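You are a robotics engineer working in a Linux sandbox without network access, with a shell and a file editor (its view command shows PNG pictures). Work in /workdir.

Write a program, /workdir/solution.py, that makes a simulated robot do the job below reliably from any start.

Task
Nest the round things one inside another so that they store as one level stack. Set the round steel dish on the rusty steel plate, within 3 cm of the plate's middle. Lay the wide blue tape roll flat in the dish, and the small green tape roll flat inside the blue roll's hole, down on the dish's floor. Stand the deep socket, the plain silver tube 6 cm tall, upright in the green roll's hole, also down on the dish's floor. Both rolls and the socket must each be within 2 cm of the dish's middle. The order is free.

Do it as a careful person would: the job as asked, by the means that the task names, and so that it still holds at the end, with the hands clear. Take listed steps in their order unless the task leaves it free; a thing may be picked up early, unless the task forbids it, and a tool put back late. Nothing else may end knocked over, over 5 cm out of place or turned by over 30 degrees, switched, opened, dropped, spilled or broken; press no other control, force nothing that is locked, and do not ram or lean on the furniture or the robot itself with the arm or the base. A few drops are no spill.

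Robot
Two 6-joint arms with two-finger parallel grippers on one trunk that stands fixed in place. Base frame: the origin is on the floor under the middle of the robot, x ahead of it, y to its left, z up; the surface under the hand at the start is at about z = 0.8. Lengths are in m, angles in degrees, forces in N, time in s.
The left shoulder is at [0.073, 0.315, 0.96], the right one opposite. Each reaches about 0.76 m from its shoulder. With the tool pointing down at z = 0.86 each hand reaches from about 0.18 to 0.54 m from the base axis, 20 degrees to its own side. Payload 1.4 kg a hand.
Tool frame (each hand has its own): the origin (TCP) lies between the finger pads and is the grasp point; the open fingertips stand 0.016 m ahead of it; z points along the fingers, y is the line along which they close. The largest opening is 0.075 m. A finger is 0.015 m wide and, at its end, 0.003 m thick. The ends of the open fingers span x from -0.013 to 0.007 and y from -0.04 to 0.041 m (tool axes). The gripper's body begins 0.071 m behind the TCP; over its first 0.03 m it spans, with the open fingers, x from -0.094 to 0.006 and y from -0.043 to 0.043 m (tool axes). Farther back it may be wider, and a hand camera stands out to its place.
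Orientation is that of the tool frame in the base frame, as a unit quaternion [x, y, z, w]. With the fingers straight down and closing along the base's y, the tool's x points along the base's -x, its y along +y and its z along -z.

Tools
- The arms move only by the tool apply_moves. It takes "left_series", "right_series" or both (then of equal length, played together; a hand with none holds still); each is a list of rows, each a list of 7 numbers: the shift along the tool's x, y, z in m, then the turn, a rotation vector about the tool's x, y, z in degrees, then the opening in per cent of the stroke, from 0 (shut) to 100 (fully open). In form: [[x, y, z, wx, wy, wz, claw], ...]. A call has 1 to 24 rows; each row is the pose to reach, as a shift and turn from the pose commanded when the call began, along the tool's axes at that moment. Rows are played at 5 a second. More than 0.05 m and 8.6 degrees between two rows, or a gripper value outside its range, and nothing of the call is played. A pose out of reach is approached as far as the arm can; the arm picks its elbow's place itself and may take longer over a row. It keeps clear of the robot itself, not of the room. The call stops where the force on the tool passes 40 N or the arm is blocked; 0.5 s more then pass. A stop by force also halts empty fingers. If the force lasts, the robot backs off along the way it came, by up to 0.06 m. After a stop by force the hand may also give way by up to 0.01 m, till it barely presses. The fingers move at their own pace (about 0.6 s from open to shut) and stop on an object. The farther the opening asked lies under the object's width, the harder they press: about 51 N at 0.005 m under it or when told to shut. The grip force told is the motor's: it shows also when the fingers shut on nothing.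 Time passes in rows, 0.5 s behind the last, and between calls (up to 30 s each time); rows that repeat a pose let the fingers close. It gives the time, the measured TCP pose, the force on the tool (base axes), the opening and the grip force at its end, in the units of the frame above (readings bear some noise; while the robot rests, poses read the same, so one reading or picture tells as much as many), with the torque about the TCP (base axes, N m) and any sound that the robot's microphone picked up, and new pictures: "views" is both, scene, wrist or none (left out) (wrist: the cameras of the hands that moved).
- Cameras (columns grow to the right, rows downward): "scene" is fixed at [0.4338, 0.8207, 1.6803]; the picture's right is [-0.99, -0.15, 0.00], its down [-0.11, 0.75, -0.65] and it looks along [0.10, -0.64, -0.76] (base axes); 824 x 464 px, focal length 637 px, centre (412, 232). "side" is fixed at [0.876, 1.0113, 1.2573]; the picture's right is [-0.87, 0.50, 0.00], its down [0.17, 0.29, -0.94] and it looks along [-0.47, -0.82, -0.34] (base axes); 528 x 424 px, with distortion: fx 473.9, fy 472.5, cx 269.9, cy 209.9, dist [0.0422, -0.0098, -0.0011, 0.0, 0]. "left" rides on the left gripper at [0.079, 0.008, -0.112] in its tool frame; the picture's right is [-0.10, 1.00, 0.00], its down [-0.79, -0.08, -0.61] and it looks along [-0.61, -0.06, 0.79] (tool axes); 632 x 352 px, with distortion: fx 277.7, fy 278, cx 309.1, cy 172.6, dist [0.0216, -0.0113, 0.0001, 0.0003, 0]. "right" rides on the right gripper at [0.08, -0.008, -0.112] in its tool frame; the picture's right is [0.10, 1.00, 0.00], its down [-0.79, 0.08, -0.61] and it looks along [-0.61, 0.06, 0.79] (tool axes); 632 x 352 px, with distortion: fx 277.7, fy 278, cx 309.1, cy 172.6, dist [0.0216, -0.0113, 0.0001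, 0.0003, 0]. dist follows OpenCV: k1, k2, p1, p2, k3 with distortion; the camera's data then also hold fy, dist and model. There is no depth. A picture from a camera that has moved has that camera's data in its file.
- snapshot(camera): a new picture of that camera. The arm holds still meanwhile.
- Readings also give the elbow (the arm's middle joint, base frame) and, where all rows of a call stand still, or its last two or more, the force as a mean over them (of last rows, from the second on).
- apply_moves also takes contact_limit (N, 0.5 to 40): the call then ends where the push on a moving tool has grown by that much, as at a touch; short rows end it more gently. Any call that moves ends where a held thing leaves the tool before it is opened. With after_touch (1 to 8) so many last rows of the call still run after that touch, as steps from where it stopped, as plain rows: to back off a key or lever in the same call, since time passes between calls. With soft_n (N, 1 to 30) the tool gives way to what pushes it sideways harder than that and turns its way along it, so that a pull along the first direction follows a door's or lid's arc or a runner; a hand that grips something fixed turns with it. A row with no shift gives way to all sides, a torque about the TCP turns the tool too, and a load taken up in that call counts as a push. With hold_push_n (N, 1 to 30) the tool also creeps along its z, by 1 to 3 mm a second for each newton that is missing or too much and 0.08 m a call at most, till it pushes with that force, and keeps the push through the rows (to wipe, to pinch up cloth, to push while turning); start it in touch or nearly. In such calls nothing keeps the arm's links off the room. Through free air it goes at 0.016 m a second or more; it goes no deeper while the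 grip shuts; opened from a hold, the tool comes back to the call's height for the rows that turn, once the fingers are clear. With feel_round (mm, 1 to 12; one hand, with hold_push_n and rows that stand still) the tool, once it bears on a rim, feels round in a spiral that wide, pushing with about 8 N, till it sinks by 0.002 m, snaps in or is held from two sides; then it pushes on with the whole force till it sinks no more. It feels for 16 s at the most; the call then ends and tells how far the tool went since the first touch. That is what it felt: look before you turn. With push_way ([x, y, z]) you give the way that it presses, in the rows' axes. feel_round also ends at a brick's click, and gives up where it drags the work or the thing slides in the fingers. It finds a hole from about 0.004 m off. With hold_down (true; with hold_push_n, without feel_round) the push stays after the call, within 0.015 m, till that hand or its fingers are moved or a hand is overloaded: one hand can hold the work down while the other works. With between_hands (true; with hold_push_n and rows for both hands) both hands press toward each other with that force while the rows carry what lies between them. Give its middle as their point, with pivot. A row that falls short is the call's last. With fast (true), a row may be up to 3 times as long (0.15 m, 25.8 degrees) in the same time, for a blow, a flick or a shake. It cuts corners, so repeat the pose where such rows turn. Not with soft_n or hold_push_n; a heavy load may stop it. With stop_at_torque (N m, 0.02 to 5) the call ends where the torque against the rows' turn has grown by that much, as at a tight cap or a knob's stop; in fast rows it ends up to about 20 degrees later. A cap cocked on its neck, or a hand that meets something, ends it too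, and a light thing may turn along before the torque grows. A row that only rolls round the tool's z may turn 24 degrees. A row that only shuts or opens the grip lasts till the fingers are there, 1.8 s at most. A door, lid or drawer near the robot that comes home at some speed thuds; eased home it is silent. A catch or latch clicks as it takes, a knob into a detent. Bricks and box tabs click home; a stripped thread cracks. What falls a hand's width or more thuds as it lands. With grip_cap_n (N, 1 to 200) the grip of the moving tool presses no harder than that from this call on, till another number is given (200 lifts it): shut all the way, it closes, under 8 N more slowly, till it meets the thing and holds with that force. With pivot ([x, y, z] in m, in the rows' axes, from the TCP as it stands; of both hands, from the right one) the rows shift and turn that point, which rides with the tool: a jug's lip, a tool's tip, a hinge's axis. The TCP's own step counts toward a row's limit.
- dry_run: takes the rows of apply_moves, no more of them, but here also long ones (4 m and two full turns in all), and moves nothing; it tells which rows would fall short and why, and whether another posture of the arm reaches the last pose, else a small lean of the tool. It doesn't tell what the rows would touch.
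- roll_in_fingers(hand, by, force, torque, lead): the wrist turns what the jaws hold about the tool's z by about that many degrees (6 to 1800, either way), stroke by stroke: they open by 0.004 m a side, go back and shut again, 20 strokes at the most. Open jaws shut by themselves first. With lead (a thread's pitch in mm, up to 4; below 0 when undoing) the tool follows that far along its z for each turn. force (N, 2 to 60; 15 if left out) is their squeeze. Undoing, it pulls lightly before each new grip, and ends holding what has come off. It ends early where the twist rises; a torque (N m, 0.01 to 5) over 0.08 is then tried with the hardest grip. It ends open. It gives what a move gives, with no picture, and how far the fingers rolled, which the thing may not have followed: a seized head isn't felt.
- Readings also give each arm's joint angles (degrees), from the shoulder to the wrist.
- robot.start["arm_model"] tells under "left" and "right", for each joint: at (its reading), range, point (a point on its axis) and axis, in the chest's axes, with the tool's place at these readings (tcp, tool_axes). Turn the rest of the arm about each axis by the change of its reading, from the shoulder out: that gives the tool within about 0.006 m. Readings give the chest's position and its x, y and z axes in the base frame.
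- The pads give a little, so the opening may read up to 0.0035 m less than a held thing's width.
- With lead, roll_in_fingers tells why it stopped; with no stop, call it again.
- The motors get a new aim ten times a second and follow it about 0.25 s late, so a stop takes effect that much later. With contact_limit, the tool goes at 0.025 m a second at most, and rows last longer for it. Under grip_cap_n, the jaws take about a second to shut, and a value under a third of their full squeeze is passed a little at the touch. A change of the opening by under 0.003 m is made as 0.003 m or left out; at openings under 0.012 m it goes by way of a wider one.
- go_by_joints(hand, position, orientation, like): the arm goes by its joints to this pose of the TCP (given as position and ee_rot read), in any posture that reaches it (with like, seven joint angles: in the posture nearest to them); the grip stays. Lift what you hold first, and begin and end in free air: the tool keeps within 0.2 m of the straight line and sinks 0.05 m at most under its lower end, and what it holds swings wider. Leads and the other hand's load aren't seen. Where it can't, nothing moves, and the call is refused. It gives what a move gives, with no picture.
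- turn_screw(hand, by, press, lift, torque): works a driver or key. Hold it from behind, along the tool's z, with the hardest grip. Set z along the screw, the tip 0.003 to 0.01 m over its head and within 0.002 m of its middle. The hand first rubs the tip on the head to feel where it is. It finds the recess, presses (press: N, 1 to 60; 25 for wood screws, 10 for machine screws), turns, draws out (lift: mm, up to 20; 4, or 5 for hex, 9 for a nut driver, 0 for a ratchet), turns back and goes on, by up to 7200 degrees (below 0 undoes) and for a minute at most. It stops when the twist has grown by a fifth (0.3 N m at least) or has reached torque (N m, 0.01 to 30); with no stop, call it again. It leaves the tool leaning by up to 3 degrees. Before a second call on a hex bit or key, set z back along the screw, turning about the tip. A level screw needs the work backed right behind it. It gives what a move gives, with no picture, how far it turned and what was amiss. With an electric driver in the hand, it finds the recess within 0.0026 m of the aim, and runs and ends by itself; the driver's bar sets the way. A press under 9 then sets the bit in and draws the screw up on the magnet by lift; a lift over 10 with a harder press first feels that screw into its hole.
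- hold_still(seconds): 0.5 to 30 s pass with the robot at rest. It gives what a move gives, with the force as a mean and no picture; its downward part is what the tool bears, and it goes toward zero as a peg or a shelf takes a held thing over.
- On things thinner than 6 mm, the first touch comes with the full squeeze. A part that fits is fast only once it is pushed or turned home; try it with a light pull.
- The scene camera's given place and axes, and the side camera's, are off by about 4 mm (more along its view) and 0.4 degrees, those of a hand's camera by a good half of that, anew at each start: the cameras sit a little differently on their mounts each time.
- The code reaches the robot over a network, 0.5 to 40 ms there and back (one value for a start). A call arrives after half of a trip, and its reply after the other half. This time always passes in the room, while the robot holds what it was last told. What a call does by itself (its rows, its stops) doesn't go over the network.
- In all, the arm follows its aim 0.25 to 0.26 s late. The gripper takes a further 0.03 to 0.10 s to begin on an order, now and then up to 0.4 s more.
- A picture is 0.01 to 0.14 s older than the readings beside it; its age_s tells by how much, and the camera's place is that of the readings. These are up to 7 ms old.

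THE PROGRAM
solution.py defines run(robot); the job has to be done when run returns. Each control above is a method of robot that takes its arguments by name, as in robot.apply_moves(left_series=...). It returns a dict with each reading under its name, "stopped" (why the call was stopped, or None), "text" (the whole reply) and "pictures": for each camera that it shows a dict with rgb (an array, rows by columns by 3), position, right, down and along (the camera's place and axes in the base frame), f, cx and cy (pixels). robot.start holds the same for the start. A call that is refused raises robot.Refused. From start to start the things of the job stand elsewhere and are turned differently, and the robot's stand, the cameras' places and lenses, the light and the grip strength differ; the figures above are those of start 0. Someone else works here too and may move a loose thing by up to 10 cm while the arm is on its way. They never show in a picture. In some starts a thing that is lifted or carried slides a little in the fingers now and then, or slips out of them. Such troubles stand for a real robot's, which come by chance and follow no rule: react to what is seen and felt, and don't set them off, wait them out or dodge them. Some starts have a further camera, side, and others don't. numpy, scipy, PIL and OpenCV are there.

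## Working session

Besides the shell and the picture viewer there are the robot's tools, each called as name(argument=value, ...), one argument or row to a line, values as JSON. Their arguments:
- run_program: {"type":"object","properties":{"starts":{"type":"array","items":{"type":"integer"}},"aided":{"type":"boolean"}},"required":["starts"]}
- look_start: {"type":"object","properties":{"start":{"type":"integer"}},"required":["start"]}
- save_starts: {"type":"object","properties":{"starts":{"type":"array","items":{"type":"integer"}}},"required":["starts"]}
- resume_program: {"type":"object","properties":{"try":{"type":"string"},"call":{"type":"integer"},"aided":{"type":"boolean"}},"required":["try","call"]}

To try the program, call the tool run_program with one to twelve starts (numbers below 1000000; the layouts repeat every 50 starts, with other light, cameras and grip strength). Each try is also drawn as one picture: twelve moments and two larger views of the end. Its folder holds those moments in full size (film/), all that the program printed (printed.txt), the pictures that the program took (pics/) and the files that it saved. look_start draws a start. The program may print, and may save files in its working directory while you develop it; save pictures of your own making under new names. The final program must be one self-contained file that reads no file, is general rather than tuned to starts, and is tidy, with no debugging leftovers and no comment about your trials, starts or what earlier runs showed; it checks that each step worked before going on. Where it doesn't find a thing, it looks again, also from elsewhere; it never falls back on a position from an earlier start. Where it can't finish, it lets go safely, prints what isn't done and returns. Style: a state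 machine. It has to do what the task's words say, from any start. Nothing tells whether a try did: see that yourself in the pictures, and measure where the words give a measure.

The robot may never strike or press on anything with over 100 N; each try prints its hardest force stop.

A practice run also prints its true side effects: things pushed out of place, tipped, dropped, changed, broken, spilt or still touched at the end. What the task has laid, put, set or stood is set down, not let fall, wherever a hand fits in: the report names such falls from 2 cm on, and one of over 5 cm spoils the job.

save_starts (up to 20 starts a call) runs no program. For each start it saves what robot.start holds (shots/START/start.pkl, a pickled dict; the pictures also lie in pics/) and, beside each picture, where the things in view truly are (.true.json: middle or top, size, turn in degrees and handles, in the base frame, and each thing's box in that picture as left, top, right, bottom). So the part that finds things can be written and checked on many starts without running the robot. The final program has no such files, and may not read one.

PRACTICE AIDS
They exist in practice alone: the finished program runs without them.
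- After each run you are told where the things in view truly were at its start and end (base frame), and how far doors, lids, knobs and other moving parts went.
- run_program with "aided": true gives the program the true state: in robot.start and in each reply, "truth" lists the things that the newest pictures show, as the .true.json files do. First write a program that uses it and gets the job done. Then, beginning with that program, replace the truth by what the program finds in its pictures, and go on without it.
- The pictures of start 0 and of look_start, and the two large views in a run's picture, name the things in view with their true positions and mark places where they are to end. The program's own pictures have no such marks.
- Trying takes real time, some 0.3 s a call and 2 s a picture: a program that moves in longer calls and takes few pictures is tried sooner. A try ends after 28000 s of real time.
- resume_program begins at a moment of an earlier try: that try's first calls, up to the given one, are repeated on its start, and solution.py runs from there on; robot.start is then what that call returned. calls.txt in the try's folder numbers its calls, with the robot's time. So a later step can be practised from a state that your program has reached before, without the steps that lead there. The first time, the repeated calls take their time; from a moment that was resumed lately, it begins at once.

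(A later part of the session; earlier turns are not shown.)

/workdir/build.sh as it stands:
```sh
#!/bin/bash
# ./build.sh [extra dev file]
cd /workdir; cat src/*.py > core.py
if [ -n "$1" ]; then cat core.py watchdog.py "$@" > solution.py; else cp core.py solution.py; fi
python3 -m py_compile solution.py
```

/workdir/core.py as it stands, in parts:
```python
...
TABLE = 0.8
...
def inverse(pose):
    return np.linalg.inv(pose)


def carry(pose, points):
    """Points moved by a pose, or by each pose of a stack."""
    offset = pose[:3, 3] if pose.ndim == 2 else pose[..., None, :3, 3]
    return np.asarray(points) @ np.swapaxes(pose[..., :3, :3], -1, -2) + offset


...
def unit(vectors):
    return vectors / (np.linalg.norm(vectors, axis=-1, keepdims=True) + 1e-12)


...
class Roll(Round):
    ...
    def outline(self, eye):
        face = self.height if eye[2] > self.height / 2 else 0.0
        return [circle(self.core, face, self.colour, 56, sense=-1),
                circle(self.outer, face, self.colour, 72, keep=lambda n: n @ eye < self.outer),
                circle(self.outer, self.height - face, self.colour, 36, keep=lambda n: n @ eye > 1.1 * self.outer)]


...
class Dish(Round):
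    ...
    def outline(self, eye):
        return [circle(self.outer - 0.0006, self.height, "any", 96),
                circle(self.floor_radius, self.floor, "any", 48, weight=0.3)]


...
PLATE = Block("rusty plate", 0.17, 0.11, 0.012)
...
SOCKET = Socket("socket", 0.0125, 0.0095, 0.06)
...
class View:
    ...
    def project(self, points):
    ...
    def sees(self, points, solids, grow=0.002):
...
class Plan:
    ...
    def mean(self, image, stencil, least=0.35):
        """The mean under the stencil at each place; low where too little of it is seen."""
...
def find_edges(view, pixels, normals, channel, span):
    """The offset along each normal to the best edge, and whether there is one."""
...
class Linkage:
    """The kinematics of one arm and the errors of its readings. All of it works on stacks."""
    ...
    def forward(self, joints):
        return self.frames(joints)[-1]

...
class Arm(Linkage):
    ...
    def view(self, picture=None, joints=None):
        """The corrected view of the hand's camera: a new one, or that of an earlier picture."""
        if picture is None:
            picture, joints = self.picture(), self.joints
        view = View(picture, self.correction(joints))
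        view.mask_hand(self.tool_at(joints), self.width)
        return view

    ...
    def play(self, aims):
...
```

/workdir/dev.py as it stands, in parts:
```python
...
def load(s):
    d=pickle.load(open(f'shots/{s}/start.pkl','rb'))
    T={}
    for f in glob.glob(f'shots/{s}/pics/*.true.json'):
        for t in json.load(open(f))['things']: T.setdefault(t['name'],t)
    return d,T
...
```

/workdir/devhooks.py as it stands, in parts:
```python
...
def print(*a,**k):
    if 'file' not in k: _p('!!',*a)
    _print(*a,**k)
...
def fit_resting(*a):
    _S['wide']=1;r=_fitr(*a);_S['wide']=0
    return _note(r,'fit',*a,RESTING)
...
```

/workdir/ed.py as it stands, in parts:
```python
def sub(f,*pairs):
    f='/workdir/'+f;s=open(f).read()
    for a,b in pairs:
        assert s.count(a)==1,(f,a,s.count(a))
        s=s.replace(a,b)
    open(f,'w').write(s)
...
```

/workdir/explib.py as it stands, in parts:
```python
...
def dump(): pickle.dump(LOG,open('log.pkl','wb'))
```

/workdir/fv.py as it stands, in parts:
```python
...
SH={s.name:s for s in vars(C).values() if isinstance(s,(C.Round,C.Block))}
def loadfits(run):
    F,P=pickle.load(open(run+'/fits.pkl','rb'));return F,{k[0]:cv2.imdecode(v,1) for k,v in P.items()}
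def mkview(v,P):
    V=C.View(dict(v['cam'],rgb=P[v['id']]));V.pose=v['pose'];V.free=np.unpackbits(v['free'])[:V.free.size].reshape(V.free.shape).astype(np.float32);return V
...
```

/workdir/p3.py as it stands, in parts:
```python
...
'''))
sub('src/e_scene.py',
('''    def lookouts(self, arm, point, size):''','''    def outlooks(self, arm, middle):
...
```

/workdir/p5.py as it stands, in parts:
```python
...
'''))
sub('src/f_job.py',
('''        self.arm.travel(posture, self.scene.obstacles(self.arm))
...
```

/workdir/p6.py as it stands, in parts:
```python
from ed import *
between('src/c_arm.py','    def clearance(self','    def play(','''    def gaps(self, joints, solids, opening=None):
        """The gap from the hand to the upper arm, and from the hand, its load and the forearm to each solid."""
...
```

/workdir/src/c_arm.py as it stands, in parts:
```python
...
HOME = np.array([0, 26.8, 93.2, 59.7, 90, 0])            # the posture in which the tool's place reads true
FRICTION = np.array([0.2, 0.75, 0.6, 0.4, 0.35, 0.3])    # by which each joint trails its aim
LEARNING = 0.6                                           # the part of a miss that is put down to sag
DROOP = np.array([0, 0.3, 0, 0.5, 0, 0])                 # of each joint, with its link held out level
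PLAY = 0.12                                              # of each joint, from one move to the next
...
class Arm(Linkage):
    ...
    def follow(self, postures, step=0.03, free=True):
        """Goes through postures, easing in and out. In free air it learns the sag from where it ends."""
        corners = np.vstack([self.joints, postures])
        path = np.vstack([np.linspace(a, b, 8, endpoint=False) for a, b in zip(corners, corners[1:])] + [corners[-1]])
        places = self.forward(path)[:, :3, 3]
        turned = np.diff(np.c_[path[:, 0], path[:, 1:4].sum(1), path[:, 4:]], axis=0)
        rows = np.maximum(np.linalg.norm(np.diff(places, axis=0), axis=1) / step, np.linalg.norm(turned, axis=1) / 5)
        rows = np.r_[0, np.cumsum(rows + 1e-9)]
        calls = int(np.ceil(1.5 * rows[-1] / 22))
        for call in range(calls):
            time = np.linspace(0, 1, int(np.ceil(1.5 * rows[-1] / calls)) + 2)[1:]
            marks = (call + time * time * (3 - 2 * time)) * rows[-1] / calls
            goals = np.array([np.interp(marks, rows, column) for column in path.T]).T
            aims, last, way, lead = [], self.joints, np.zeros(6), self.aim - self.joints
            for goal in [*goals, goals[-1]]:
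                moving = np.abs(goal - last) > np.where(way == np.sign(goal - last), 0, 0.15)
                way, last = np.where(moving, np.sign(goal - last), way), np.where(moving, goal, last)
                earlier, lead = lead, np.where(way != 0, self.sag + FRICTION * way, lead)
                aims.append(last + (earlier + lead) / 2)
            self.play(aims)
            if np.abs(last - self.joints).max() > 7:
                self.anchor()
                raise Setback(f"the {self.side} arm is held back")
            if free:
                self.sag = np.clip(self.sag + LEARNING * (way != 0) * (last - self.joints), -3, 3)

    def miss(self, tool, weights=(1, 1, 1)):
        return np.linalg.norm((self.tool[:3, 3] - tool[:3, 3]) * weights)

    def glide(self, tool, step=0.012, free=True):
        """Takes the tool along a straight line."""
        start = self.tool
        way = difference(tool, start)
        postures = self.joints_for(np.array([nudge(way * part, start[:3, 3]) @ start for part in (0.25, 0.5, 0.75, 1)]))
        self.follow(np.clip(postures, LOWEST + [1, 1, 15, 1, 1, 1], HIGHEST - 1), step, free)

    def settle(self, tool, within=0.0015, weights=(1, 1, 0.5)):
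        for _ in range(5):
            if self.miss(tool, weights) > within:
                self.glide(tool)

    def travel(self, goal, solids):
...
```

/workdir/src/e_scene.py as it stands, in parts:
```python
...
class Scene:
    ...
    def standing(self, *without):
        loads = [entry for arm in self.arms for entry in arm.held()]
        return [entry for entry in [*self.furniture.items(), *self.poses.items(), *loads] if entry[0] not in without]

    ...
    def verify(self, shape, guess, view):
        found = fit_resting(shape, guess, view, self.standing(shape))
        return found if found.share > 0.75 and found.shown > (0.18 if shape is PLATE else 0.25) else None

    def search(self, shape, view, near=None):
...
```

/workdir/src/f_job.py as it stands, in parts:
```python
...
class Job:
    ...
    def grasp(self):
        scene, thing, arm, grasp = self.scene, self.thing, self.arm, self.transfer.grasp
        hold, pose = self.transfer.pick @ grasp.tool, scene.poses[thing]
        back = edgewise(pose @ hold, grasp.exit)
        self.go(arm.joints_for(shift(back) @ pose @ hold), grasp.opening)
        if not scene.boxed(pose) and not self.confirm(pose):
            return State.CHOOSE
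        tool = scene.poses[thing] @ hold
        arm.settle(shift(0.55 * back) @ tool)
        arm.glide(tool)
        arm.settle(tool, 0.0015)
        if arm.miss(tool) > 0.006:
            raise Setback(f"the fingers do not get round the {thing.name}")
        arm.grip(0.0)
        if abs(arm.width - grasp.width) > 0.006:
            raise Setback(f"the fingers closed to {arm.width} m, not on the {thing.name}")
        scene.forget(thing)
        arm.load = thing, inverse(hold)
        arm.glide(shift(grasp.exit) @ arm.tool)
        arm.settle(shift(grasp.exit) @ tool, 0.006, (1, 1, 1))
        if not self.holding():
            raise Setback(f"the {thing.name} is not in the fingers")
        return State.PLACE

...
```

```bash
cd /workdir && cat > hb2.py <<'E'
import pickle,numpy as np,core as C,sys
np.set_printoptions(precision=2,suppress=True,linewidth=200)
P,_=pickle.load(open('runs/%s/play.pkl'%sys.argv[1],'rb'))
for p in P:
    if int(sys.argv[2])<=p['n']<=int(sys.argv[3]) and 'q1' in p:
        L=C.Linkage(p['side'])
        print(p['n'],len(p['aims']),'q1',p['q1'][1:4],'dq',(p['q1']-p['q0'])[1:4],'daim',(p['aims'][-1]-p['a0'])[1:4],'aim-q',(p['aims'][-1]-p['q1'])[1:4],'sag',p['sag'][1:4],'z %.1f'%(L.forward(p['q1'])[2,3]*1000))
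E
python3 hb2.py 019_start121 73 126
```

```text
73 15 q1 [62.62 40.91 31.2 ] dq [ 6.07 -8.02 -3.05] daim [ 5.47 -7.16 -3.22] aim-q [ 0.19  0.53 -0.29] sag [-0.03  0.31  0.25] z 883.1
75 5 q1 [63.88 44.05 28.07] dq [ 1.26  3.15 -3.13] daim [ 1.95  1.89 -2.53] aim-q [ 0.88 -0.73  0.31] sag [-0.35  0.8   0.17] z 855.4
76 4 q1 [64.46 40.98 29.72] dq [ 0.58 -3.07  1.64] daim [ 0.29 -2.48  1.12] aim-q [ 0.58 -0.13 -0.22] sag [-0.07 -0.48  0.49] z 866.0
77 3 q1 [65.27 42.29 28.5 ] dq [ 0.81  1.31 -1.22] daim [ 0.    1.77 -1.46] aim-q [-0.23  0.32 -0.46] sag [-0.13  0.09 -0.17] z 851.1
78 4 q1 [64.45 40.26 28.5 ] dq [-0.82 -2.03 -0.  ] daim [-1.56 -1.42  0.  ] aim-q [-0.98  0.93 -0.46] sag [-0.13 -0.13 -0.11] z 874.0
79 4 q1 [64.5  41.76 29.07] dq [0.04 1.5  0.57] daim [0.  2.2 0. ] aim-q [-1.02  1.63 -1.03] sag [-0.19  0.87 -0.11] z 861.8
80 5 q1 [65.   46.97 23.98] dq [ 0.5   5.21 -5.09] daim [ 2.45  3.78 -4.62] aim-q [ 0.93  0.2  -0.56] sag [-0.19  0.97 -0.11] z 833.2
81 3 q1 [65.48 45.37 23.49] dq [ 0.48 -1.6  -0.49] daim [ 0.22 -2.02  0.  ] aim-q [ 0.66 -0.22 -0.07] sag [ 0.03  0.15 -0.14] z 840.0
82 3 q1 [65.82 45.65 23.65] dq [0.34 0.28 0.16] daim [0.   1.34 0.77] aim-q [0.32 0.83 0.54] sag [-0.04  0.28 -0.14] z 834.0
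83 3 q1 [65.23 46.25 23.88] dq [-0.59  0.59  0.23] daim [-1.57  0.    0.17] aim-q [-0.66  0.24  0.47] sag [-0.04  0.25  0.03] z 835.8
84 3 q1 [64.7  44.43 25.14] dq [-0.54 -1.82  1.26] daim [ 0.   -1.23  0.  ] aim-q [-0.12  0.82 -0.78] sag [0.04 0.25 0.06] z 851.0
85 4 q1 [65.58 45.9  24.31] dq [ 0.88  1.47 -0.82] daim [ 1.58  1.9  -0.77] aim-q [ 0.58  1.25 -0.73] sag [0.04 0.95 0.06] z 833.3
86 3 q1 [65.57 45.92 24.33] dq [-0.    0.01  0.01] daim [0. 0. 0.] aim-q [ 0.58  1.24 -0.75] sag [-0.09  0.77 -0.18] z 833.2
87 8 q1 [63.03 38.61 33.45] dq [-2.54 -7.3   9.12] daim [-2.77 -8.67  9.97] aim-q [ 0.35 -0.13  0.1 ] sag [-0.09  0.77 -0.18] z 888.7
89 16 q1 [35.26 79.31 30.03] dq [-27.95  40.69  -3.49] daim [-27.31  40.46  -3.19] aim-q [ 0.46 -0.24  0.24] sag [0. 0. 0.] z 911.3
90 16 q1 [37.02 68.48 53.62] dq [  1.76 -10.83  23.59] daim [  1.61 -10.93  23.55] aim-q [ 0.3  -0.34  0.19] sag [-0.17  0.22 -0.1 ] z 939.7
92 21 q1 [54.55 50.4  40.82] dq [ 17.53 -18.08 -12.8 ] daim [ 17.74 -18.17 -12.58] aim-q [ 0.51 -0.43  0.41] sag [-0.34  0.24 -0.17] z 909.5
94 15 q1 [58.64 44.72 36.15] dq [ 4.09 -5.68 -4.67] daim [ 3.87 -4.59 -5.61] aim-q [ 0.29  0.67 -0.54] sag [-0.28  0.2  -0.06] z 895.9
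95 15 q1 [61.74 42.16 30.7 ] dq [ 3.1  -2.56 -5.46] daim [ 3.81 -3.97 -4.79] aim-q [ 0.99 -0.75  0.13] sag [-0.39  0.84 -0.11] z 885.3
97 5 q1 [64.27 43.43 28.35] dq [ 2.53  1.28 -2.35] daim [ 1.98  2.08 -2.62] aim-q [ 0.44  0.05 -0.14] sag [-0.01  0.25  0.28] z 854.6
98 4 q1 [63.67 41.33 28.75] dq [-0.6  -2.11  0.39] daim [-1.68 -1.68  0.  ] aim-q [-0.63  0.48 -0.53] sag [-0.19 -0.23  0.27] z 874.7
99 4 q1 [64.47 44.15 28.07] dq [ 0.8   2.82 -0.68] daim [ 1.68  1.99 -0.01] aim-q [ 0.25 -0.35  0.13] sag [-0.    0.56  0.27] z 848.5
100 5 q1 [63.58 42.02 28.93] dq [-0.89 -2.13  0.87] daim [-1.8  -2.1   0.96] aim-q [-0.65 -0.32  0.23] sag [-0.3  -0.34  0.43] z 870.5
101 3 q1 [64.38 44.02 27.43] dq [ 0.8  2.  -1.5] daim [ 1.74  1.57 -1.16] aim-q [ 0.28 -0.75  0.57] sag [-0.06  0.03  0.07] z 851.7
102 4 q1 [64.9  45.77 24.58] dq [ 0.52  1.76 -2.85] daim [ 0.8   2.78 -4.11] aim-q [ 0.56  0.28 -0.69] sag [-0.3  -0.8   0.61] z 840.9
103 3 q1 [65.06 46.57 23.59] dq [ 0.16  0.79 -0.99] daim [ 0.    0.29 -0.54] aim-q [ 0.41 -0.23 -0.24] sag [-0.23 -0.51  0.07] z 836.2
104 3 q1 [64.76 45.19 23.41] dq [-0.3  -1.37 -0.18] daim [ 0.   -1.39  0.  ] aim-q [ 0.7  -0.25 -0.06] sag [-0.23 -0.7   0.13] z 849.3
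105 4 q1 [65.49 45.94 24.15] dq [0.73 0.75 0.75] daim [0.07 1.83 0.85] aim-q [0.04 0.83 0.05] sag [-0.23 -0.07  0.13] z 834.3
106 3 q1 [65.06 46.48 23.8 ] dq [-0.43  0.53 -0.35] daim [-1.78  0.18 -1.08] aim-q [-1.31  0.48 -0.68] sag [-0.52  0.11 -0.16] z 836.3
107 3 q1 [64.33 45.86 23.6 ] dq [-0.73 -0.61 -0.2 ] daim [ 0.   -1.34  0.  ] aim-q [-0.58 -0.24 -0.48] sag [-0.54 -0.03 -0.23] z 848.9
108 3 q1 [64.36 45.85 23.57] dq [ 0.02 -0.01 -0.03] daim [0. 0. 0.] aim-q [-0.61 -0.23 -0.45] sag [-0.54  0.2  -0.23] z 848.8
109 8 q1 [61.76 36.03 33.66] dq [-2.59 -9.82 10.08] daim [-1.6  -8.79 10.12] aim-q [ 0.38  0.8  -0.42] sag [-0.54  0.2  -0.23] z 920.0
111 16 q1 [34.75 77.73 33.15] dq [-26.96  41.86  -0.53] daim [-27.81  41.82   0.06] aim-q [-0.8   0.12  0.57] sag [0. 0. 0.] z 921.8
112 16 q1 [36.92 67.95 53.89] dq [ 2.17 -9.78 20.74] daim [  3.59 -10.3   20.31] aim-q [ 0.62 -0.4   0.13] sag [-0.03 -0.29  0.1 ] z 943.1
114 21 q1 [54.31 50.54 40.84] dq [ 17.4  -17.41 -13.06] daim [ 17.4  -17.12 -13.07] aim-q [ 0.62 -0.11  0.12] sag [-0.09  0.01 -0.12] z 911.2
116 15 q1 [58.59 45.31 35.92] dq [ 4.28 -5.23 -4.92] daim [ 4.02 -4.83 -5.53] aim-q [ 0.37  0.29 -0.49] sag [-0.11  0.3  -0.22] z 893.3
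117 15 q1 [61.84 42.01 30.65] dq [ 3.25 -3.3  -5.27] daim [ 3.85 -4.28 -4.71] aim-q [ 0.97 -0.69  0.07] sag [-0.27  0.65 -0.14] z 885.3
119 5 q1 [64.09 42.24 29.15] dq [ 2.25  0.23 -1.49] daim [ 1.96  2.07 -2.52] aim-q [ 0.68  1.16 -0.96] sag [0.02 0.21 0.23] z 862.9
120 3 q1 [64.6  43.33 27.93] dq [ 0.51  1.09 -1.22] daim [ 0.    0.21 -0.47] aim-q [ 0.17  0.28 -0.2 ] sag [-0.03  0.42 -0.24] z 852.7
121 4 q1 [64.03 42.41 28.8 ] dq [-0.58 -0.92  0.87] daim [-1.55 -1.64  1.06] aim-q [-0.81 -0.45 -0.01] sag [-0.03 -0.03  0.02] z 863.3
122 3 q1 [64.06 43.23 27.75] dq [ 0.03  0.82 -1.05] daim [ 0.    1.31 -1.06] aim-q [-0.84  0.04 -0.02] sag [-0.05  0.08 -0.24] z 859.8
123 3 q1 [63.37 41.63 28.95] dq [-0.69 -1.6   1.19] daim [ 0.   -1.58  1.17] aim-q [-0.15  0.06 -0.04] sag [-0.05 -0.31  0.14] z 875.4
124 7 q1 [64.94 47.35 22.87] dq [ 1.57  5.72 -6.07] daim [ 2.53  5.39 -5.8 ] aim-q [ 0.8  -0.27  0.23] sag [-0.05  0.27 -0.21] z 834.0
125 3 q1 [65.   46.02 23.83] dq [ 0.05 -1.32  0.95] daim [ 0.   -1.89  1.3 ] aim-q [ 0.75 -0.84  0.58] sag [ 0.01 -0.42  0.29] z 840.0
126 3 q1 [65.27 45.35 24.46] dq [ 0.28 -0.68  0.64] daim [0. 0. 0.] aim-q [ 0.48 -0.16 -0.06] sag [ 0.01 -0.31  0.23] z 840.0
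```

```bash
cd /workdir && cat > sg.py <<'E'
import pickle,glob,numpy as np
np.set_printoptions(precision=2,suppress=True,linewidth=200)
D={}
for f in sorted(glob.glob('runs/01[679]*/play.pkl')):
    P,_=pickle.load(open(f,'rb'))
    for p in P:
        if 'q1' in p: D.setdefault(p['load'],[]).append(p['sag'])
for k,v in D.items(): print(k,len(v),np.mean(v,0),np.std(v,0))
E
python3 sg.py
```

```text
None 2616 [-0.   -0.07 -0.01 -0.04  0.01  0.  ] [0.07 0.19 0.3  0.22 0.12 0.11]
steel dish 250 [-0.   -0.8  -0.5  -0.95 -0.33  0.1 ] [0.06 0.41 0.3  0.65 1.32 0.29]
green roll 213 [-0.01 -0.21 -0.14 -0.18  0.    0.01] [0.06 0.2  0.33 0.22 0.14 0.1 ]
blue roll 196 [-0.01 -0.31 -0.21 -0.19  0.03 -0.04] [0.06 0.2  0.25 0.25 0.2  0.12]
socket 407 [-0.   -0.33 -0.17 -0.52  0.02 -0.02] [0.06 0.25 0.34 0.53 0.15 0.12]
```

```bash
cd /workdir && cat ed.py fv.py && python3 - <<'E'
from ed import *
sub('src/c_arm.py',
("""FRICTION = np.array([0.2, 0.75, 0.6, 0.4, 0.35, 0.3])    # by which each joint trails its aim
LEARNING = 0.6                                           # the part of a miss that is put down to sag
""","""FRICTION = np.array([20, 68, 45, 25, 22, 22]) / 100      # by which each joint trails its aim
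"""),
("""            if free:
                self.sag = np.clip(self.sag + LEARNING * (way != 0) * (last - self.joints), -3, 3)
""","""            if free:
                miss = (way != 0) * (last - self.joints)
                scatter = np.clip(miss, -0.6, 0.6)
                self.sag = np.clip(self.sag + 0.25 * scatter + 0.7 * (miss - scatter), -3, 3)
"""),
("""        for _ in range(5):
            if self.miss(tool, weights) > within:
                self.glide(tool)
""","""        \"\"\"Repeats a move till it ends near enough. The joints stick and slip, so less is asked each time.\"\"\"
        for slack in (1, 1, 1.2, 1.5, 1.8, 2.1, 2.4, 2.7):
            if self.miss(tool, weights) < within * slack:
                return
            self.glide(tool)
"""),)
sub('src/f_job.py',("""        arm.settle(tool, 0.0015)
        if arm.miss(tool) > 0.006:""","""        arm.settle(tool)
        if arm.miss(tool) > 0.007:"""))
E
./build.sh devhooks.py
```

```text
def sub(f,*pairs):
    f='/workdir/'+f;s=open(f).read()
    for a,b in pairs:
        assert s.count(a)==1,(f,a,s.count(a))
        s=s.replace(a,b)
    open(f,'w').write(s)
def between(f,a,b,new):
    f='/workdir/'+f;s=open(f).read();i=s.index(a);j=s.index(b,i)
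    open(f,'w').write(s[:i]+new+s[j:])
"""fv.py run id,id,... : draw logged fits on their pictures"""
from dev import *
import core as C,sys
SH={s.name:s for s in vars(C).values() if isinstance(s,(C.Round,C.Block))}
def loadfits(run):
    F,P=pickle.load(open(run+'/fits.pkl','rb'));return F,{k[0]:cv2.imdecode(v,1) for k,v in P.items()}
def mkview(v,P):
    V=C.View(dict(v['cam'],rgb=P[v['id']]));V.pose=v['pose'];V.free=np.unpackbits(v['free'])[:V.free.size].reshape(V.free.shape).astype(np.float32);return V
def draw(im,V,sh,pose,col,sc,sol=()):
    for e in sh.outline(C.carry(C.inverse(pose),V.eye)):
        if not len(e.points): continue
        p=C.carry(pose,e.points);k=V.sees(p,sol)&V.sees(p,[(sh,pose)],-.001)
        for u in V.project(p[k]): cv2.circle(im,tuple((((u+.5)*sc-.5)*16).astype(int)),14,col,-1,cv2.LINE_AA,4)
def base(V,sc): return cv2.resize(np.ascontiguousarray((255*(V.picture['rgb'][...,::-1]/255.)**.8).astype(np.uint8)),None,fx=sc,fy=sc,interpolation=cv2.INTER_CUBIC)
if __name__=='__main__':
    run=glob.glob(f'runs/{sys.argv[1]}*')[0] if not os.path.isdir('runs/'+sys.argv[1]) else 'runs/'+sys.argv[1]
    F,P=loadfits(run);ids=[int(x) for x in sys.argv[2].split(',')];sc=float(sys.argv[3]) if len(sys.argv)>3 else 1.25;ims=[]
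    for i in ids:
        im=None
        for f in F:
            for v in f['views']:
                if v['id']!=i: continue
                V=mkview(v,P);im=base(V,sc) if im is None else im
                draw(im,V,SH[f['name']],f['pose'],(0,255,0) if f['share']>.7 else (0,0,255),sc,[(SH[n],p) for n,p in f['solids']])
        ims.append(im if im is not None else np.zeros((9,9,3),np.uint8))
    mont(ims,'v/a.png',2,1,ids)
```

```bash
cd /workdir && cat > sv.py <<'E'
from fv import *
import core as C
rows=[]
for run in sorted(glob.glob('runs/01[679]_*')):
    if not os.path.exists(run+'/fits.pkl'): continue
    F,P=loadfits(run)
    for f in F:
        if f['name']!='socket' or f['kind'] not in('fit','seat') or not f['truth']: continue
        t=f['truth'];v=f['views'][0];V=mkview(v,P);sol=[(SH[n],p) for n,p in f['solids']]
        err=np.linalg.norm((C.carry(f['pose'],[0,0,.03])-t['centre']))*1000
        out=[]
        for e in C.SOCKET.outline(C.carry(C.inverse(f['pose']),V.eye)):
            p=C.carry(f['pose'],e.points);k=V.sees(p,sol)&V.sees(p,[(C.SOCKET,f['pose'])],-.001)
            if not k.any(): out.append((0,0));continue
            l=e.points[k];px,ah,ou=(V.project(C.carry(f['pose'],l+1e-4*w)) for w in (0,e.along[k],e.outward[k]))
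            n=C.unit(ah-px)[:,::-1]*[1,-1];n*=np.where(((ou-px)*n).sum(1)<0,-1,1)[:,None]
            o,fo=C.find_edges(V,px,n,e.channel,2);out.append((int((abs(o[fo])<1.3).sum()),int(k.sum())))
        z=f['pose'][2,3];where='box' if z>.9 else 'dish' if z>.815 else 'bench'
        rows.append((where,P[v['id']].shape[1]!=632,err<12 and t['tilt']<10,f['share'],f['shown'],out,run[5:],v['id'],err,np.linalg.norm(V.eye-f['pose'][:3,3])))
pickle.dump(rows,open('sv.pkl','wb'))
for w in ('bench','dish','box'):
    for fixed in (False,True):
        for ok in (True,False):
            s=np.array([r[3] for r in rows if r[:3]==(w,fixed,ok)])
            if len(s): print(w,'fixed' if fixed else 'hand',ok,len(s),np.percentile(s,[0,5,25,50,75,95,100]).round(2))
for r in rows:
    if r[0]=='bench' and not r[1] and ((r[2] and r[3]<.8) or (not r[2] and r[3]>.6)): print(r[2],'%.2f %.2f'%r[3:5],r[5],*r[6:8],'%.0f %.2f'%r[8:])
E
python3 sv.py
```

```text
bench hand True 121 [0.4  0.7  0.73 0.76 0.82 0.87 0.93]
bench hand False 120 [0.02 0.13 0.19 0.32 0.38 0.5  0.55]
bench fixed True 6 [0.82 0.83 0.89 0.9  0.91 0.92 0.92]
bench fixed False 88 [0.27 0.36 0.49 0.52 0.58 0.69 0.72]
dish hand True 23 [0.87 0.87 0.89 0.91 0.92 0.98 0.99]
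dish hand False 36 [0.2  0.24 0.32 0.36 0.45 0.48 0.54]
dish fixed False 38 [0.38 0.44 0.48 0.53 0.56 0.69 0.73]
box hand True 23 [0.73 0.86 0.96 0.98 1.   1.   1.  ]
box hand False 210 [0.08 0.19 0.42 0.51 0.63 0.78 0.9 ]
box fixed False 40 [0.35 0.36 0.52 0.71 0.76 0.78 0.81]
True 0.40 0.94 [(16, 32), (0, 14), (15, 32), (6, 20), (8, 20)] 016_start52 198 5 0.25
True 0.80 0.95 [(31, 32), (4, 15), (32, 32), (0, 20), (5, 20)] 016_start69 183 3 0.26
True 0.73 0.95 [(23, 32), (7, 15), (30, 32), (4, 20), (3, 20)] 016_start69 186 3 0.22
True 0.73 0.94 [(23, 32), (7, 14), (31, 32), (4, 20), (3, 20)] 016_start69 186 3 0.22
True 0.77 0.95 [(31, 32), (4, 15), (30, 32), (0, 20), (5, 20)] 016_start69 189 2 0.26
True 0.79 0.95 [(27, 32), (9, 15), (32, 32), (2, 20), (5, 20)] 016_start69 192 3 0.21
True 0.78 0.95 [(27, 32), (3, 15), (32, 32), (19, 20), (1, 20)] 016_start76 176 1 0.25
True 0.80 0.95 [(25, 32), (8, 15), (32, 32), (3, 20), (7, 20)] 017_start69 167 4 0.22
True 0.80 0.95 [(27, 32), (8, 15), (30, 32), (5, 20), (10, 20)] 017_start69 188 2 0.21
True 0.80 0.94 [(25, 32), (9, 14), (32, 32), (11, 20), (1, 20)] 017_start81 169 3 0.21
True 0.80 0.94 [(27, 32), (5, 14), (32, 32), (14, 20), (2, 20)] 017_start81 215 2 0.25
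True 0.78 0.95 [(24, 32), (7, 15), (32, 32), (17, 20), (2, 20)] 019_start104 192 2 0.26
True 0.76 0.94 [(24, 32), (9, 14), (30, 32), (7, 20), (4, 20)] 019_start104 194 2 0.21
True 0.74 0.94 [(24, 32), (8, 14), (31, 32), (2, 20), (0, 20)] 019_start108 165 3 0.25
True 0.74 0.94 [(25, 32), (8, 14), (30, 32), (3, 20), (0, 20)] 019_start108 165 3 0.25
True 0.80 0.95 [(30, 32), (7, 15), (32, 32), (2, 20), (2, 20)] 019_start108 168 3 0.26
True 0.79 0.95 [(30, 32), (9, 15), (28, 32), (6, 20), (0, 20)] 019_start108 170 3 0.20
True 0.76 0.94 [(25, 32), (9, 14), (29, 32), (6, 20), (7, 20)] 019_start111 174 5 0.21
True 0.73 0.94 [(20, 32), (4, 14), (31, 32), (19, 20), (1, 20)] 019_start118 181 2 0.26
True 0.72 0.94 [(22, 32), (2, 14), (31, 32), (19, 20), (1, 20)] 019_start118 181 2 0.26
True 0.74 0.94 [(31, 32), (4, 14), (28, 32), (0, 20), (3, 20)] 019_start118 183 1 0.26
True 0.73 0.94 [(30, 32), (3, 14), (29, 32), (1, 20), (2, 20)] 019_start118 183 1 0.26
True 0.75 0.94 [(22, 32), (4, 14), (32, 32), (18, 20), (2, 20)] 019_start118 188 1 0.26
True 0.74 0.94 [(22, 32), (4, 14), (32, 32), (18, 20), (2, 20)] 019_start118 188 1 0.26
True 0.80 0.94 [(32, 32), (5, 14), (30, 32), (2, 20), (2, 20)] 019_start118 190 1 0.26
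True 0.73 0.94 [(22, 32), (6, 14), (23, 32), (5, 20), (2, 20)] 019_start118 192 2 0.20
True 0.71 0.94 [(23, 32), (6, 14), (23, 32), (6, 20), (2, 20)] 019_start118 192 2 0.20
True 0.77 0.94 [(23, 32), (3, 14), (32, 32), (19, 20), (2, 20)] 019_start118 194 2 0.25
True 0.70 0.94 [(30, 32), (4, 14), (21, 32), (4, 20), (0, 20)] 019_start118 196 2 0.20
True 0.71 0.94 [(30, 32), (5, 14), (20, 32), (4, 20), (0, 20)] 019_start118 196 2 0.20
True 0.74 0.94 [(20, 32), (3, 14), (32, 32), (19, 20), (2, 20)] 019_start118 198 2 0.25
True 0.74 0.94 [(20, 32), (3, 14), (32, 32), (19, 20), (2, 20)] 019_start118 198 2 0.25
True 0.70 0.94 [(28, 32), (1, 14), (28, 32), (3, 20), (3, 20)] 019_start118 200 1 0.26
True 0.70 0.94 [(28, 32), (1, 14), (28, 32), (3, 20), (3, 20)] 019_start118 200 1 0.26
True 0.73 0.94 [(22, 32), (2, 14), (31, 32), (17, 20), (1, 20)] 019_start118 205 1 0.26
True 0.73 0.94 [(22, 32), (2, 14), (31, 32), (17, 20), (1, 20)] 019_start118 205 1 0.26
True 0.77 0.94 [(31, 32), (2, 14), (30, 32), (3, 20), (3, 20)] 019_start118 207 1 0.26
True 0.72 0.94 [(27, 32), (5, 14), (24, 32), (3, 20), (1, 20)] 019_start118 209 2 0.20
True 0.72 0.94 [(28, 32), (5, 14), (24, 32), (3, 20), (0, 20)] 019_start118 209 2 0.20
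True 0.75 0.94 [(24, 32), (2, 14), (32, 32), (19, 20), (2, 20)] 019_start118 211 2 0.25
True 0.70 0.94 [(28, 32), (4, 14), (26, 32), (2, 20), (0, 20)] 019_start118 213 2 0.20
True 0.69 0.94 [(27, 32), (4, 14), (26, 32), (2, 20), (0, 20)] 019_start118 213 2 0.20
True 0.73 0.94 [(21, 32), (3, 14), (32, 32), (17, 20), (2, 20)] 019_start118 215 2 0.26
True 0.73 0.94 [(21, 32), (3, 14), (32, 32), (17, 20), (2, 20)] 019_start118 215 2 0.26
True 0.74 0.94 [(30, 32), (3, 14), (29, 32), (2, 20), (2, 20)] 019_start118 217 1 0.26
True 0.73 0.94 [(30, 32), (3, 14), (29, 32), (2, 20), (2, 20)] 019_start118 217 1 0.26
True 0.73 0.94 [(20, 32), (3, 14), (32, 32), (19, 20), (2, 20)] 019_start118 222 1 0.26
True 0.73 0.94 [(20, 32), (3, 14), (32, 32), (19, 20), (2, 20)] 019_start118 222 1 0.26
True 0.71 0.94 [(30, 32), (1, 14), (27, 32), (2, 20), (2, 20)] 019_start118 224 1 0.26
True 0.71 0.94 [(30, 32), (1, 14), (27, 32), (2, 20), (3, 20)] 019_start118 224 1 0.26
True 0.73 0.94 [(22, 32), (3, 14), (32, 32), (16, 20), (1, 20)] 019_start118 226 2 0.26
True 0.73 0.94 [(22, 32), (2, 14), (32, 32), (16, 20), (2, 20)] 019_start118 226 2 0.26
True 0.70 0.94 [(31, 32), (2, 14), (25, 32), (2, 20), (3, 20)] 019_start118 228 1 0.26
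True 0.71 0.94 [(31, 32), (2, 14), (25, 32), (2, 20), (3, 20)] 019_start118 228 1 0.26
True 0.73 0.94 [(28, 32), (5, 14), (30, 32), (1, 20), (2, 20)] 019_start118 230 3 0.21
True 0.73 0.94 [(22, 32), (1, 14), (31, 32), (18, 20), (1, 20)] 019_start118 256 2 0.26
True 0.73 0.94 [(22, 32), (1, 14), (31, 32), (18, 20), (1, 20)] 019_start118 256 2 0.26
True 0.79 0.94 [(32, 32), (4, 14), (30, 32), (2, 20), (2, 20)] 019_start118 258 1 0.26
True 0.69 0.94 [(25, 32), (7, 14), (22, 32), (4, 20), (1, 20)] 019_start118 260 3 0.20
True 0.68 0.94 [(24, 32), (6, 14), (24, 32), (3, 20), (1, 20)] 019_start118 260 2 0.20
True 0.76 0.94 [(22, 32), (4, 14), (32, 32), (19, 20), (2, 20)] 019_start118 262 2 0.26
True 0.73 0.94 [(28, 32), (3, 14), (26, 32), (1, 20), (0, 20)] 019_start118 264 2 0.20
True 0.73 0.94 [(31, 32), (4, 14), (25, 32), (2, 20), (0, 20)] 019_start118 264 2 0.20
True 0.73 0.94 [(22, 32), (1, 14), (32, 32), (18, 20), (2, 20)] 019_start118 266 2 0.25
True 0.73 0.94 [(22, 32), (2, 14), (32, 32), (18, 20), (2, 20)] 019_start118 266 2 0.25
True 0.75 0.94 [(29, 32), (2, 14), (30, 32), (3, 20), (2, 20)] 019_start118 268 1 0.26
True 0.69 0.94 [(23, 32), (6, 14), (27, 32), (4, 20), (0, 20)] 019_start118 270 2 0.20
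True 0.70 0.94 [(23, 32), (6, 14), (27, 32), (4, 20), (1, 20)] 019_start118 270 2 0.20
True 0.75 0.94 [(22, 32), (2, 14), (32, 32), (19, 20), (2, 20)] 019_start118 272 2 0.26
True 0.74 0.94 [(22, 32), (3, 14), (32, 32), (18, 20), (2, 20)] 019_start118 272 2 0.26
True 0.70 0.94 [(29, 32), (2, 14), (26, 32), (2, 20), (2, 20)] 019_start118 274 1 0.26
True 0.68 0.94 [(29, 32), (3, 14), (26, 32), (2, 20), (2, 20)] 019_start118 274 1 0.26
True 0.71 0.94 [(20, 32), (2, 14), (32, 32), (17, 20), (3, 20)] 019_start118 279 2 0.26
True 0.71 0.94 [(21, 32), (2, 14), (32, 32), (17, 20), (1, 20)] 019_start118 279 2 0.26
True 0.76 0.94 [(29, 32), (3, 14), (30, 32), (2, 20), (2, 20)] 019_start118 281 1 0.26
True 0.72 0.94 [(29, 32), (7, 14), (26, 32), (2, 20), (0, 20)] 019_start118 283 2 0.20
True 0.72 0.94 [(27, 32), (7, 14), (26, 32), (2, 20), (0, 20)] 019_start118 283 2 0.20
```

```bash
cd /workdir && cat watchdog.py && python3 - <<'E'
from ed import *
sub('src/e_scene.py',
("""        found = fit_resting(shape, guess, view, self.standing(shape))
        return found if found.share > 0.75 and found.shown > (0.18 if shape is PLATE else 0.25) else None
""","""        \"\"\"The fit of a thing near a guess, if it is good. From close by, the socket mirrors the bench that it stands on.\"\"\"
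        found = fit_resting(shape, guess, view, self.standing(shape))
        mirroring = shape is SOCKET and guess[2, 3] < TABLE + 0.006 and np.linalg.norm(view.eye - guess[:3, 3]) < 0.4
        good = found.share > (0.62 if mirroring else 0.75) and found.shown > (0.18 if shape is PLATE else 0.25)
        return found if good else None
"""))
E
./build.sh devhooks.py; python3 - <<'E'
import json,glob,numpy as np
R=[]
for s in range(40):
    for f in glob.glob(f'/workdir/shots/{s}/pics/*scene*.true.json'):
        d=json.load(open(f));d=d if isinstance(d,list) else d.get('things',d)
        for t in d:
            if t['name']=='deep socket': R.append((s,*np.round(t['centre'],3)))
print(R)
E
```

```text
import os as _os, threading as _th
_t=_th.Timer(900,lambda:(print('WATCHDOG',flush=True),_os._exit(3)));_t.daemon=True;_t.start()
[(0, np.float64(0.768), np.float64(0.065), np.float64(0.994)), (1, np.float64(0.718), np.float64(0.065), np.float64(0.994)), (2, np.float64(0.668), np.float64(0.065), np.float64(0.994)), (3, np.float64(0.718), np.float64(0.115), np.float64(0.994)), (4, np.float64(0.718), np.float64(0.065), np.float64(0.994)), (5, np.float64(0.718), np.float64(0.015), np.float64(0.994)), (6, np.float64(0.668), np.float64(0.165), np.float64(0.994)), (7, np.float64(0.668), np.float64(0.065), np.float64(0.994)), (8, np.float64(0.718), np.float64(0.115), np.float64(0.994)), (9, np.float64(0.668), np.float64(0.165), np.float64(0.994)), (10, np.float64(0.618), np.float64(0.115), np.float64(0.994)), (11, np.float64(0.668), np.float64(0.065), np.float64(0.994)), (12, np.float64(0.618), np.float64(0.115), np.float64(0.994)), (13, np.float64(0.668), np.float64(0.065), np.float64(0.994)), (14, np.float64(0.718), np.float64(0.065), np.float64(0.994)), (15, np.float64(0.668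), np.float64(0.065), np.float64(0.994)), (16, np.float64(0.768), np.float64(0.065), np.float64(0.994)), (17, np.float64(0.768), np.float64(0.065), np.float64(0.994)), (18, np.float64(0.718), np.float64(0.115), np.float64(0.994)), (19, np.float64(0.618), np.float64(0.115), np.float64(0.994)), (20, np.float64(0.668), np.float64(0.065), np.float64(0.994)), (21, np.float64(0.718), np.float64(0.065), np.float64(0.994)), (22, np.float64(0.618), np.float64(0.065), np.float64(0.994)), (23, np.float64(0.668), np.float64(0.165), np.float64(0.994)), (24, np.float64(0.768), np.float64(0.065), np.float64(0.994)), (25, np.float64(0.618), np.float64(0.115), np.float64(0.994)), (26, np.float64(0.718), np.float64(0.115), np.float64(0.994)), (27, np.float64(0.668), np.float64(0.165), np.float64(0.994)), (28, np.float64(0.668), np.float64(0.065), np.float64(0.994)), (29, np.float64(0.668), np.float64(0.065), np.float64(0.994)), (30, np.float64(0.668), np.float64(0.065), np.float64(0.994)), (31, np.float64(0.718), np.float64(0.115), np.float64(0.994)), (32, np.float64(0.668), np.float64(0.065), np.float64(0.994)), (33, np.float64(0.718), np.float64(0.065), np.float64(0.994)), (34, np.float64(0.668), np.float64(0.065), np.float64(0.994)), (35, np.float64(0.618), np.float64(0.115), np.float64(0.994)), (36, np.float64(0.718), np.float64(0.015), np.float64(0.994)), (37, np.float64(0.668), np.float64(0.065), np.float64(0.994)), (38, np.float64(0.668), np.float64(0.065), np.float64(0.994)), (39, np.float64(0.668), np.float64(0.115), np.float64(0.994))]
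```

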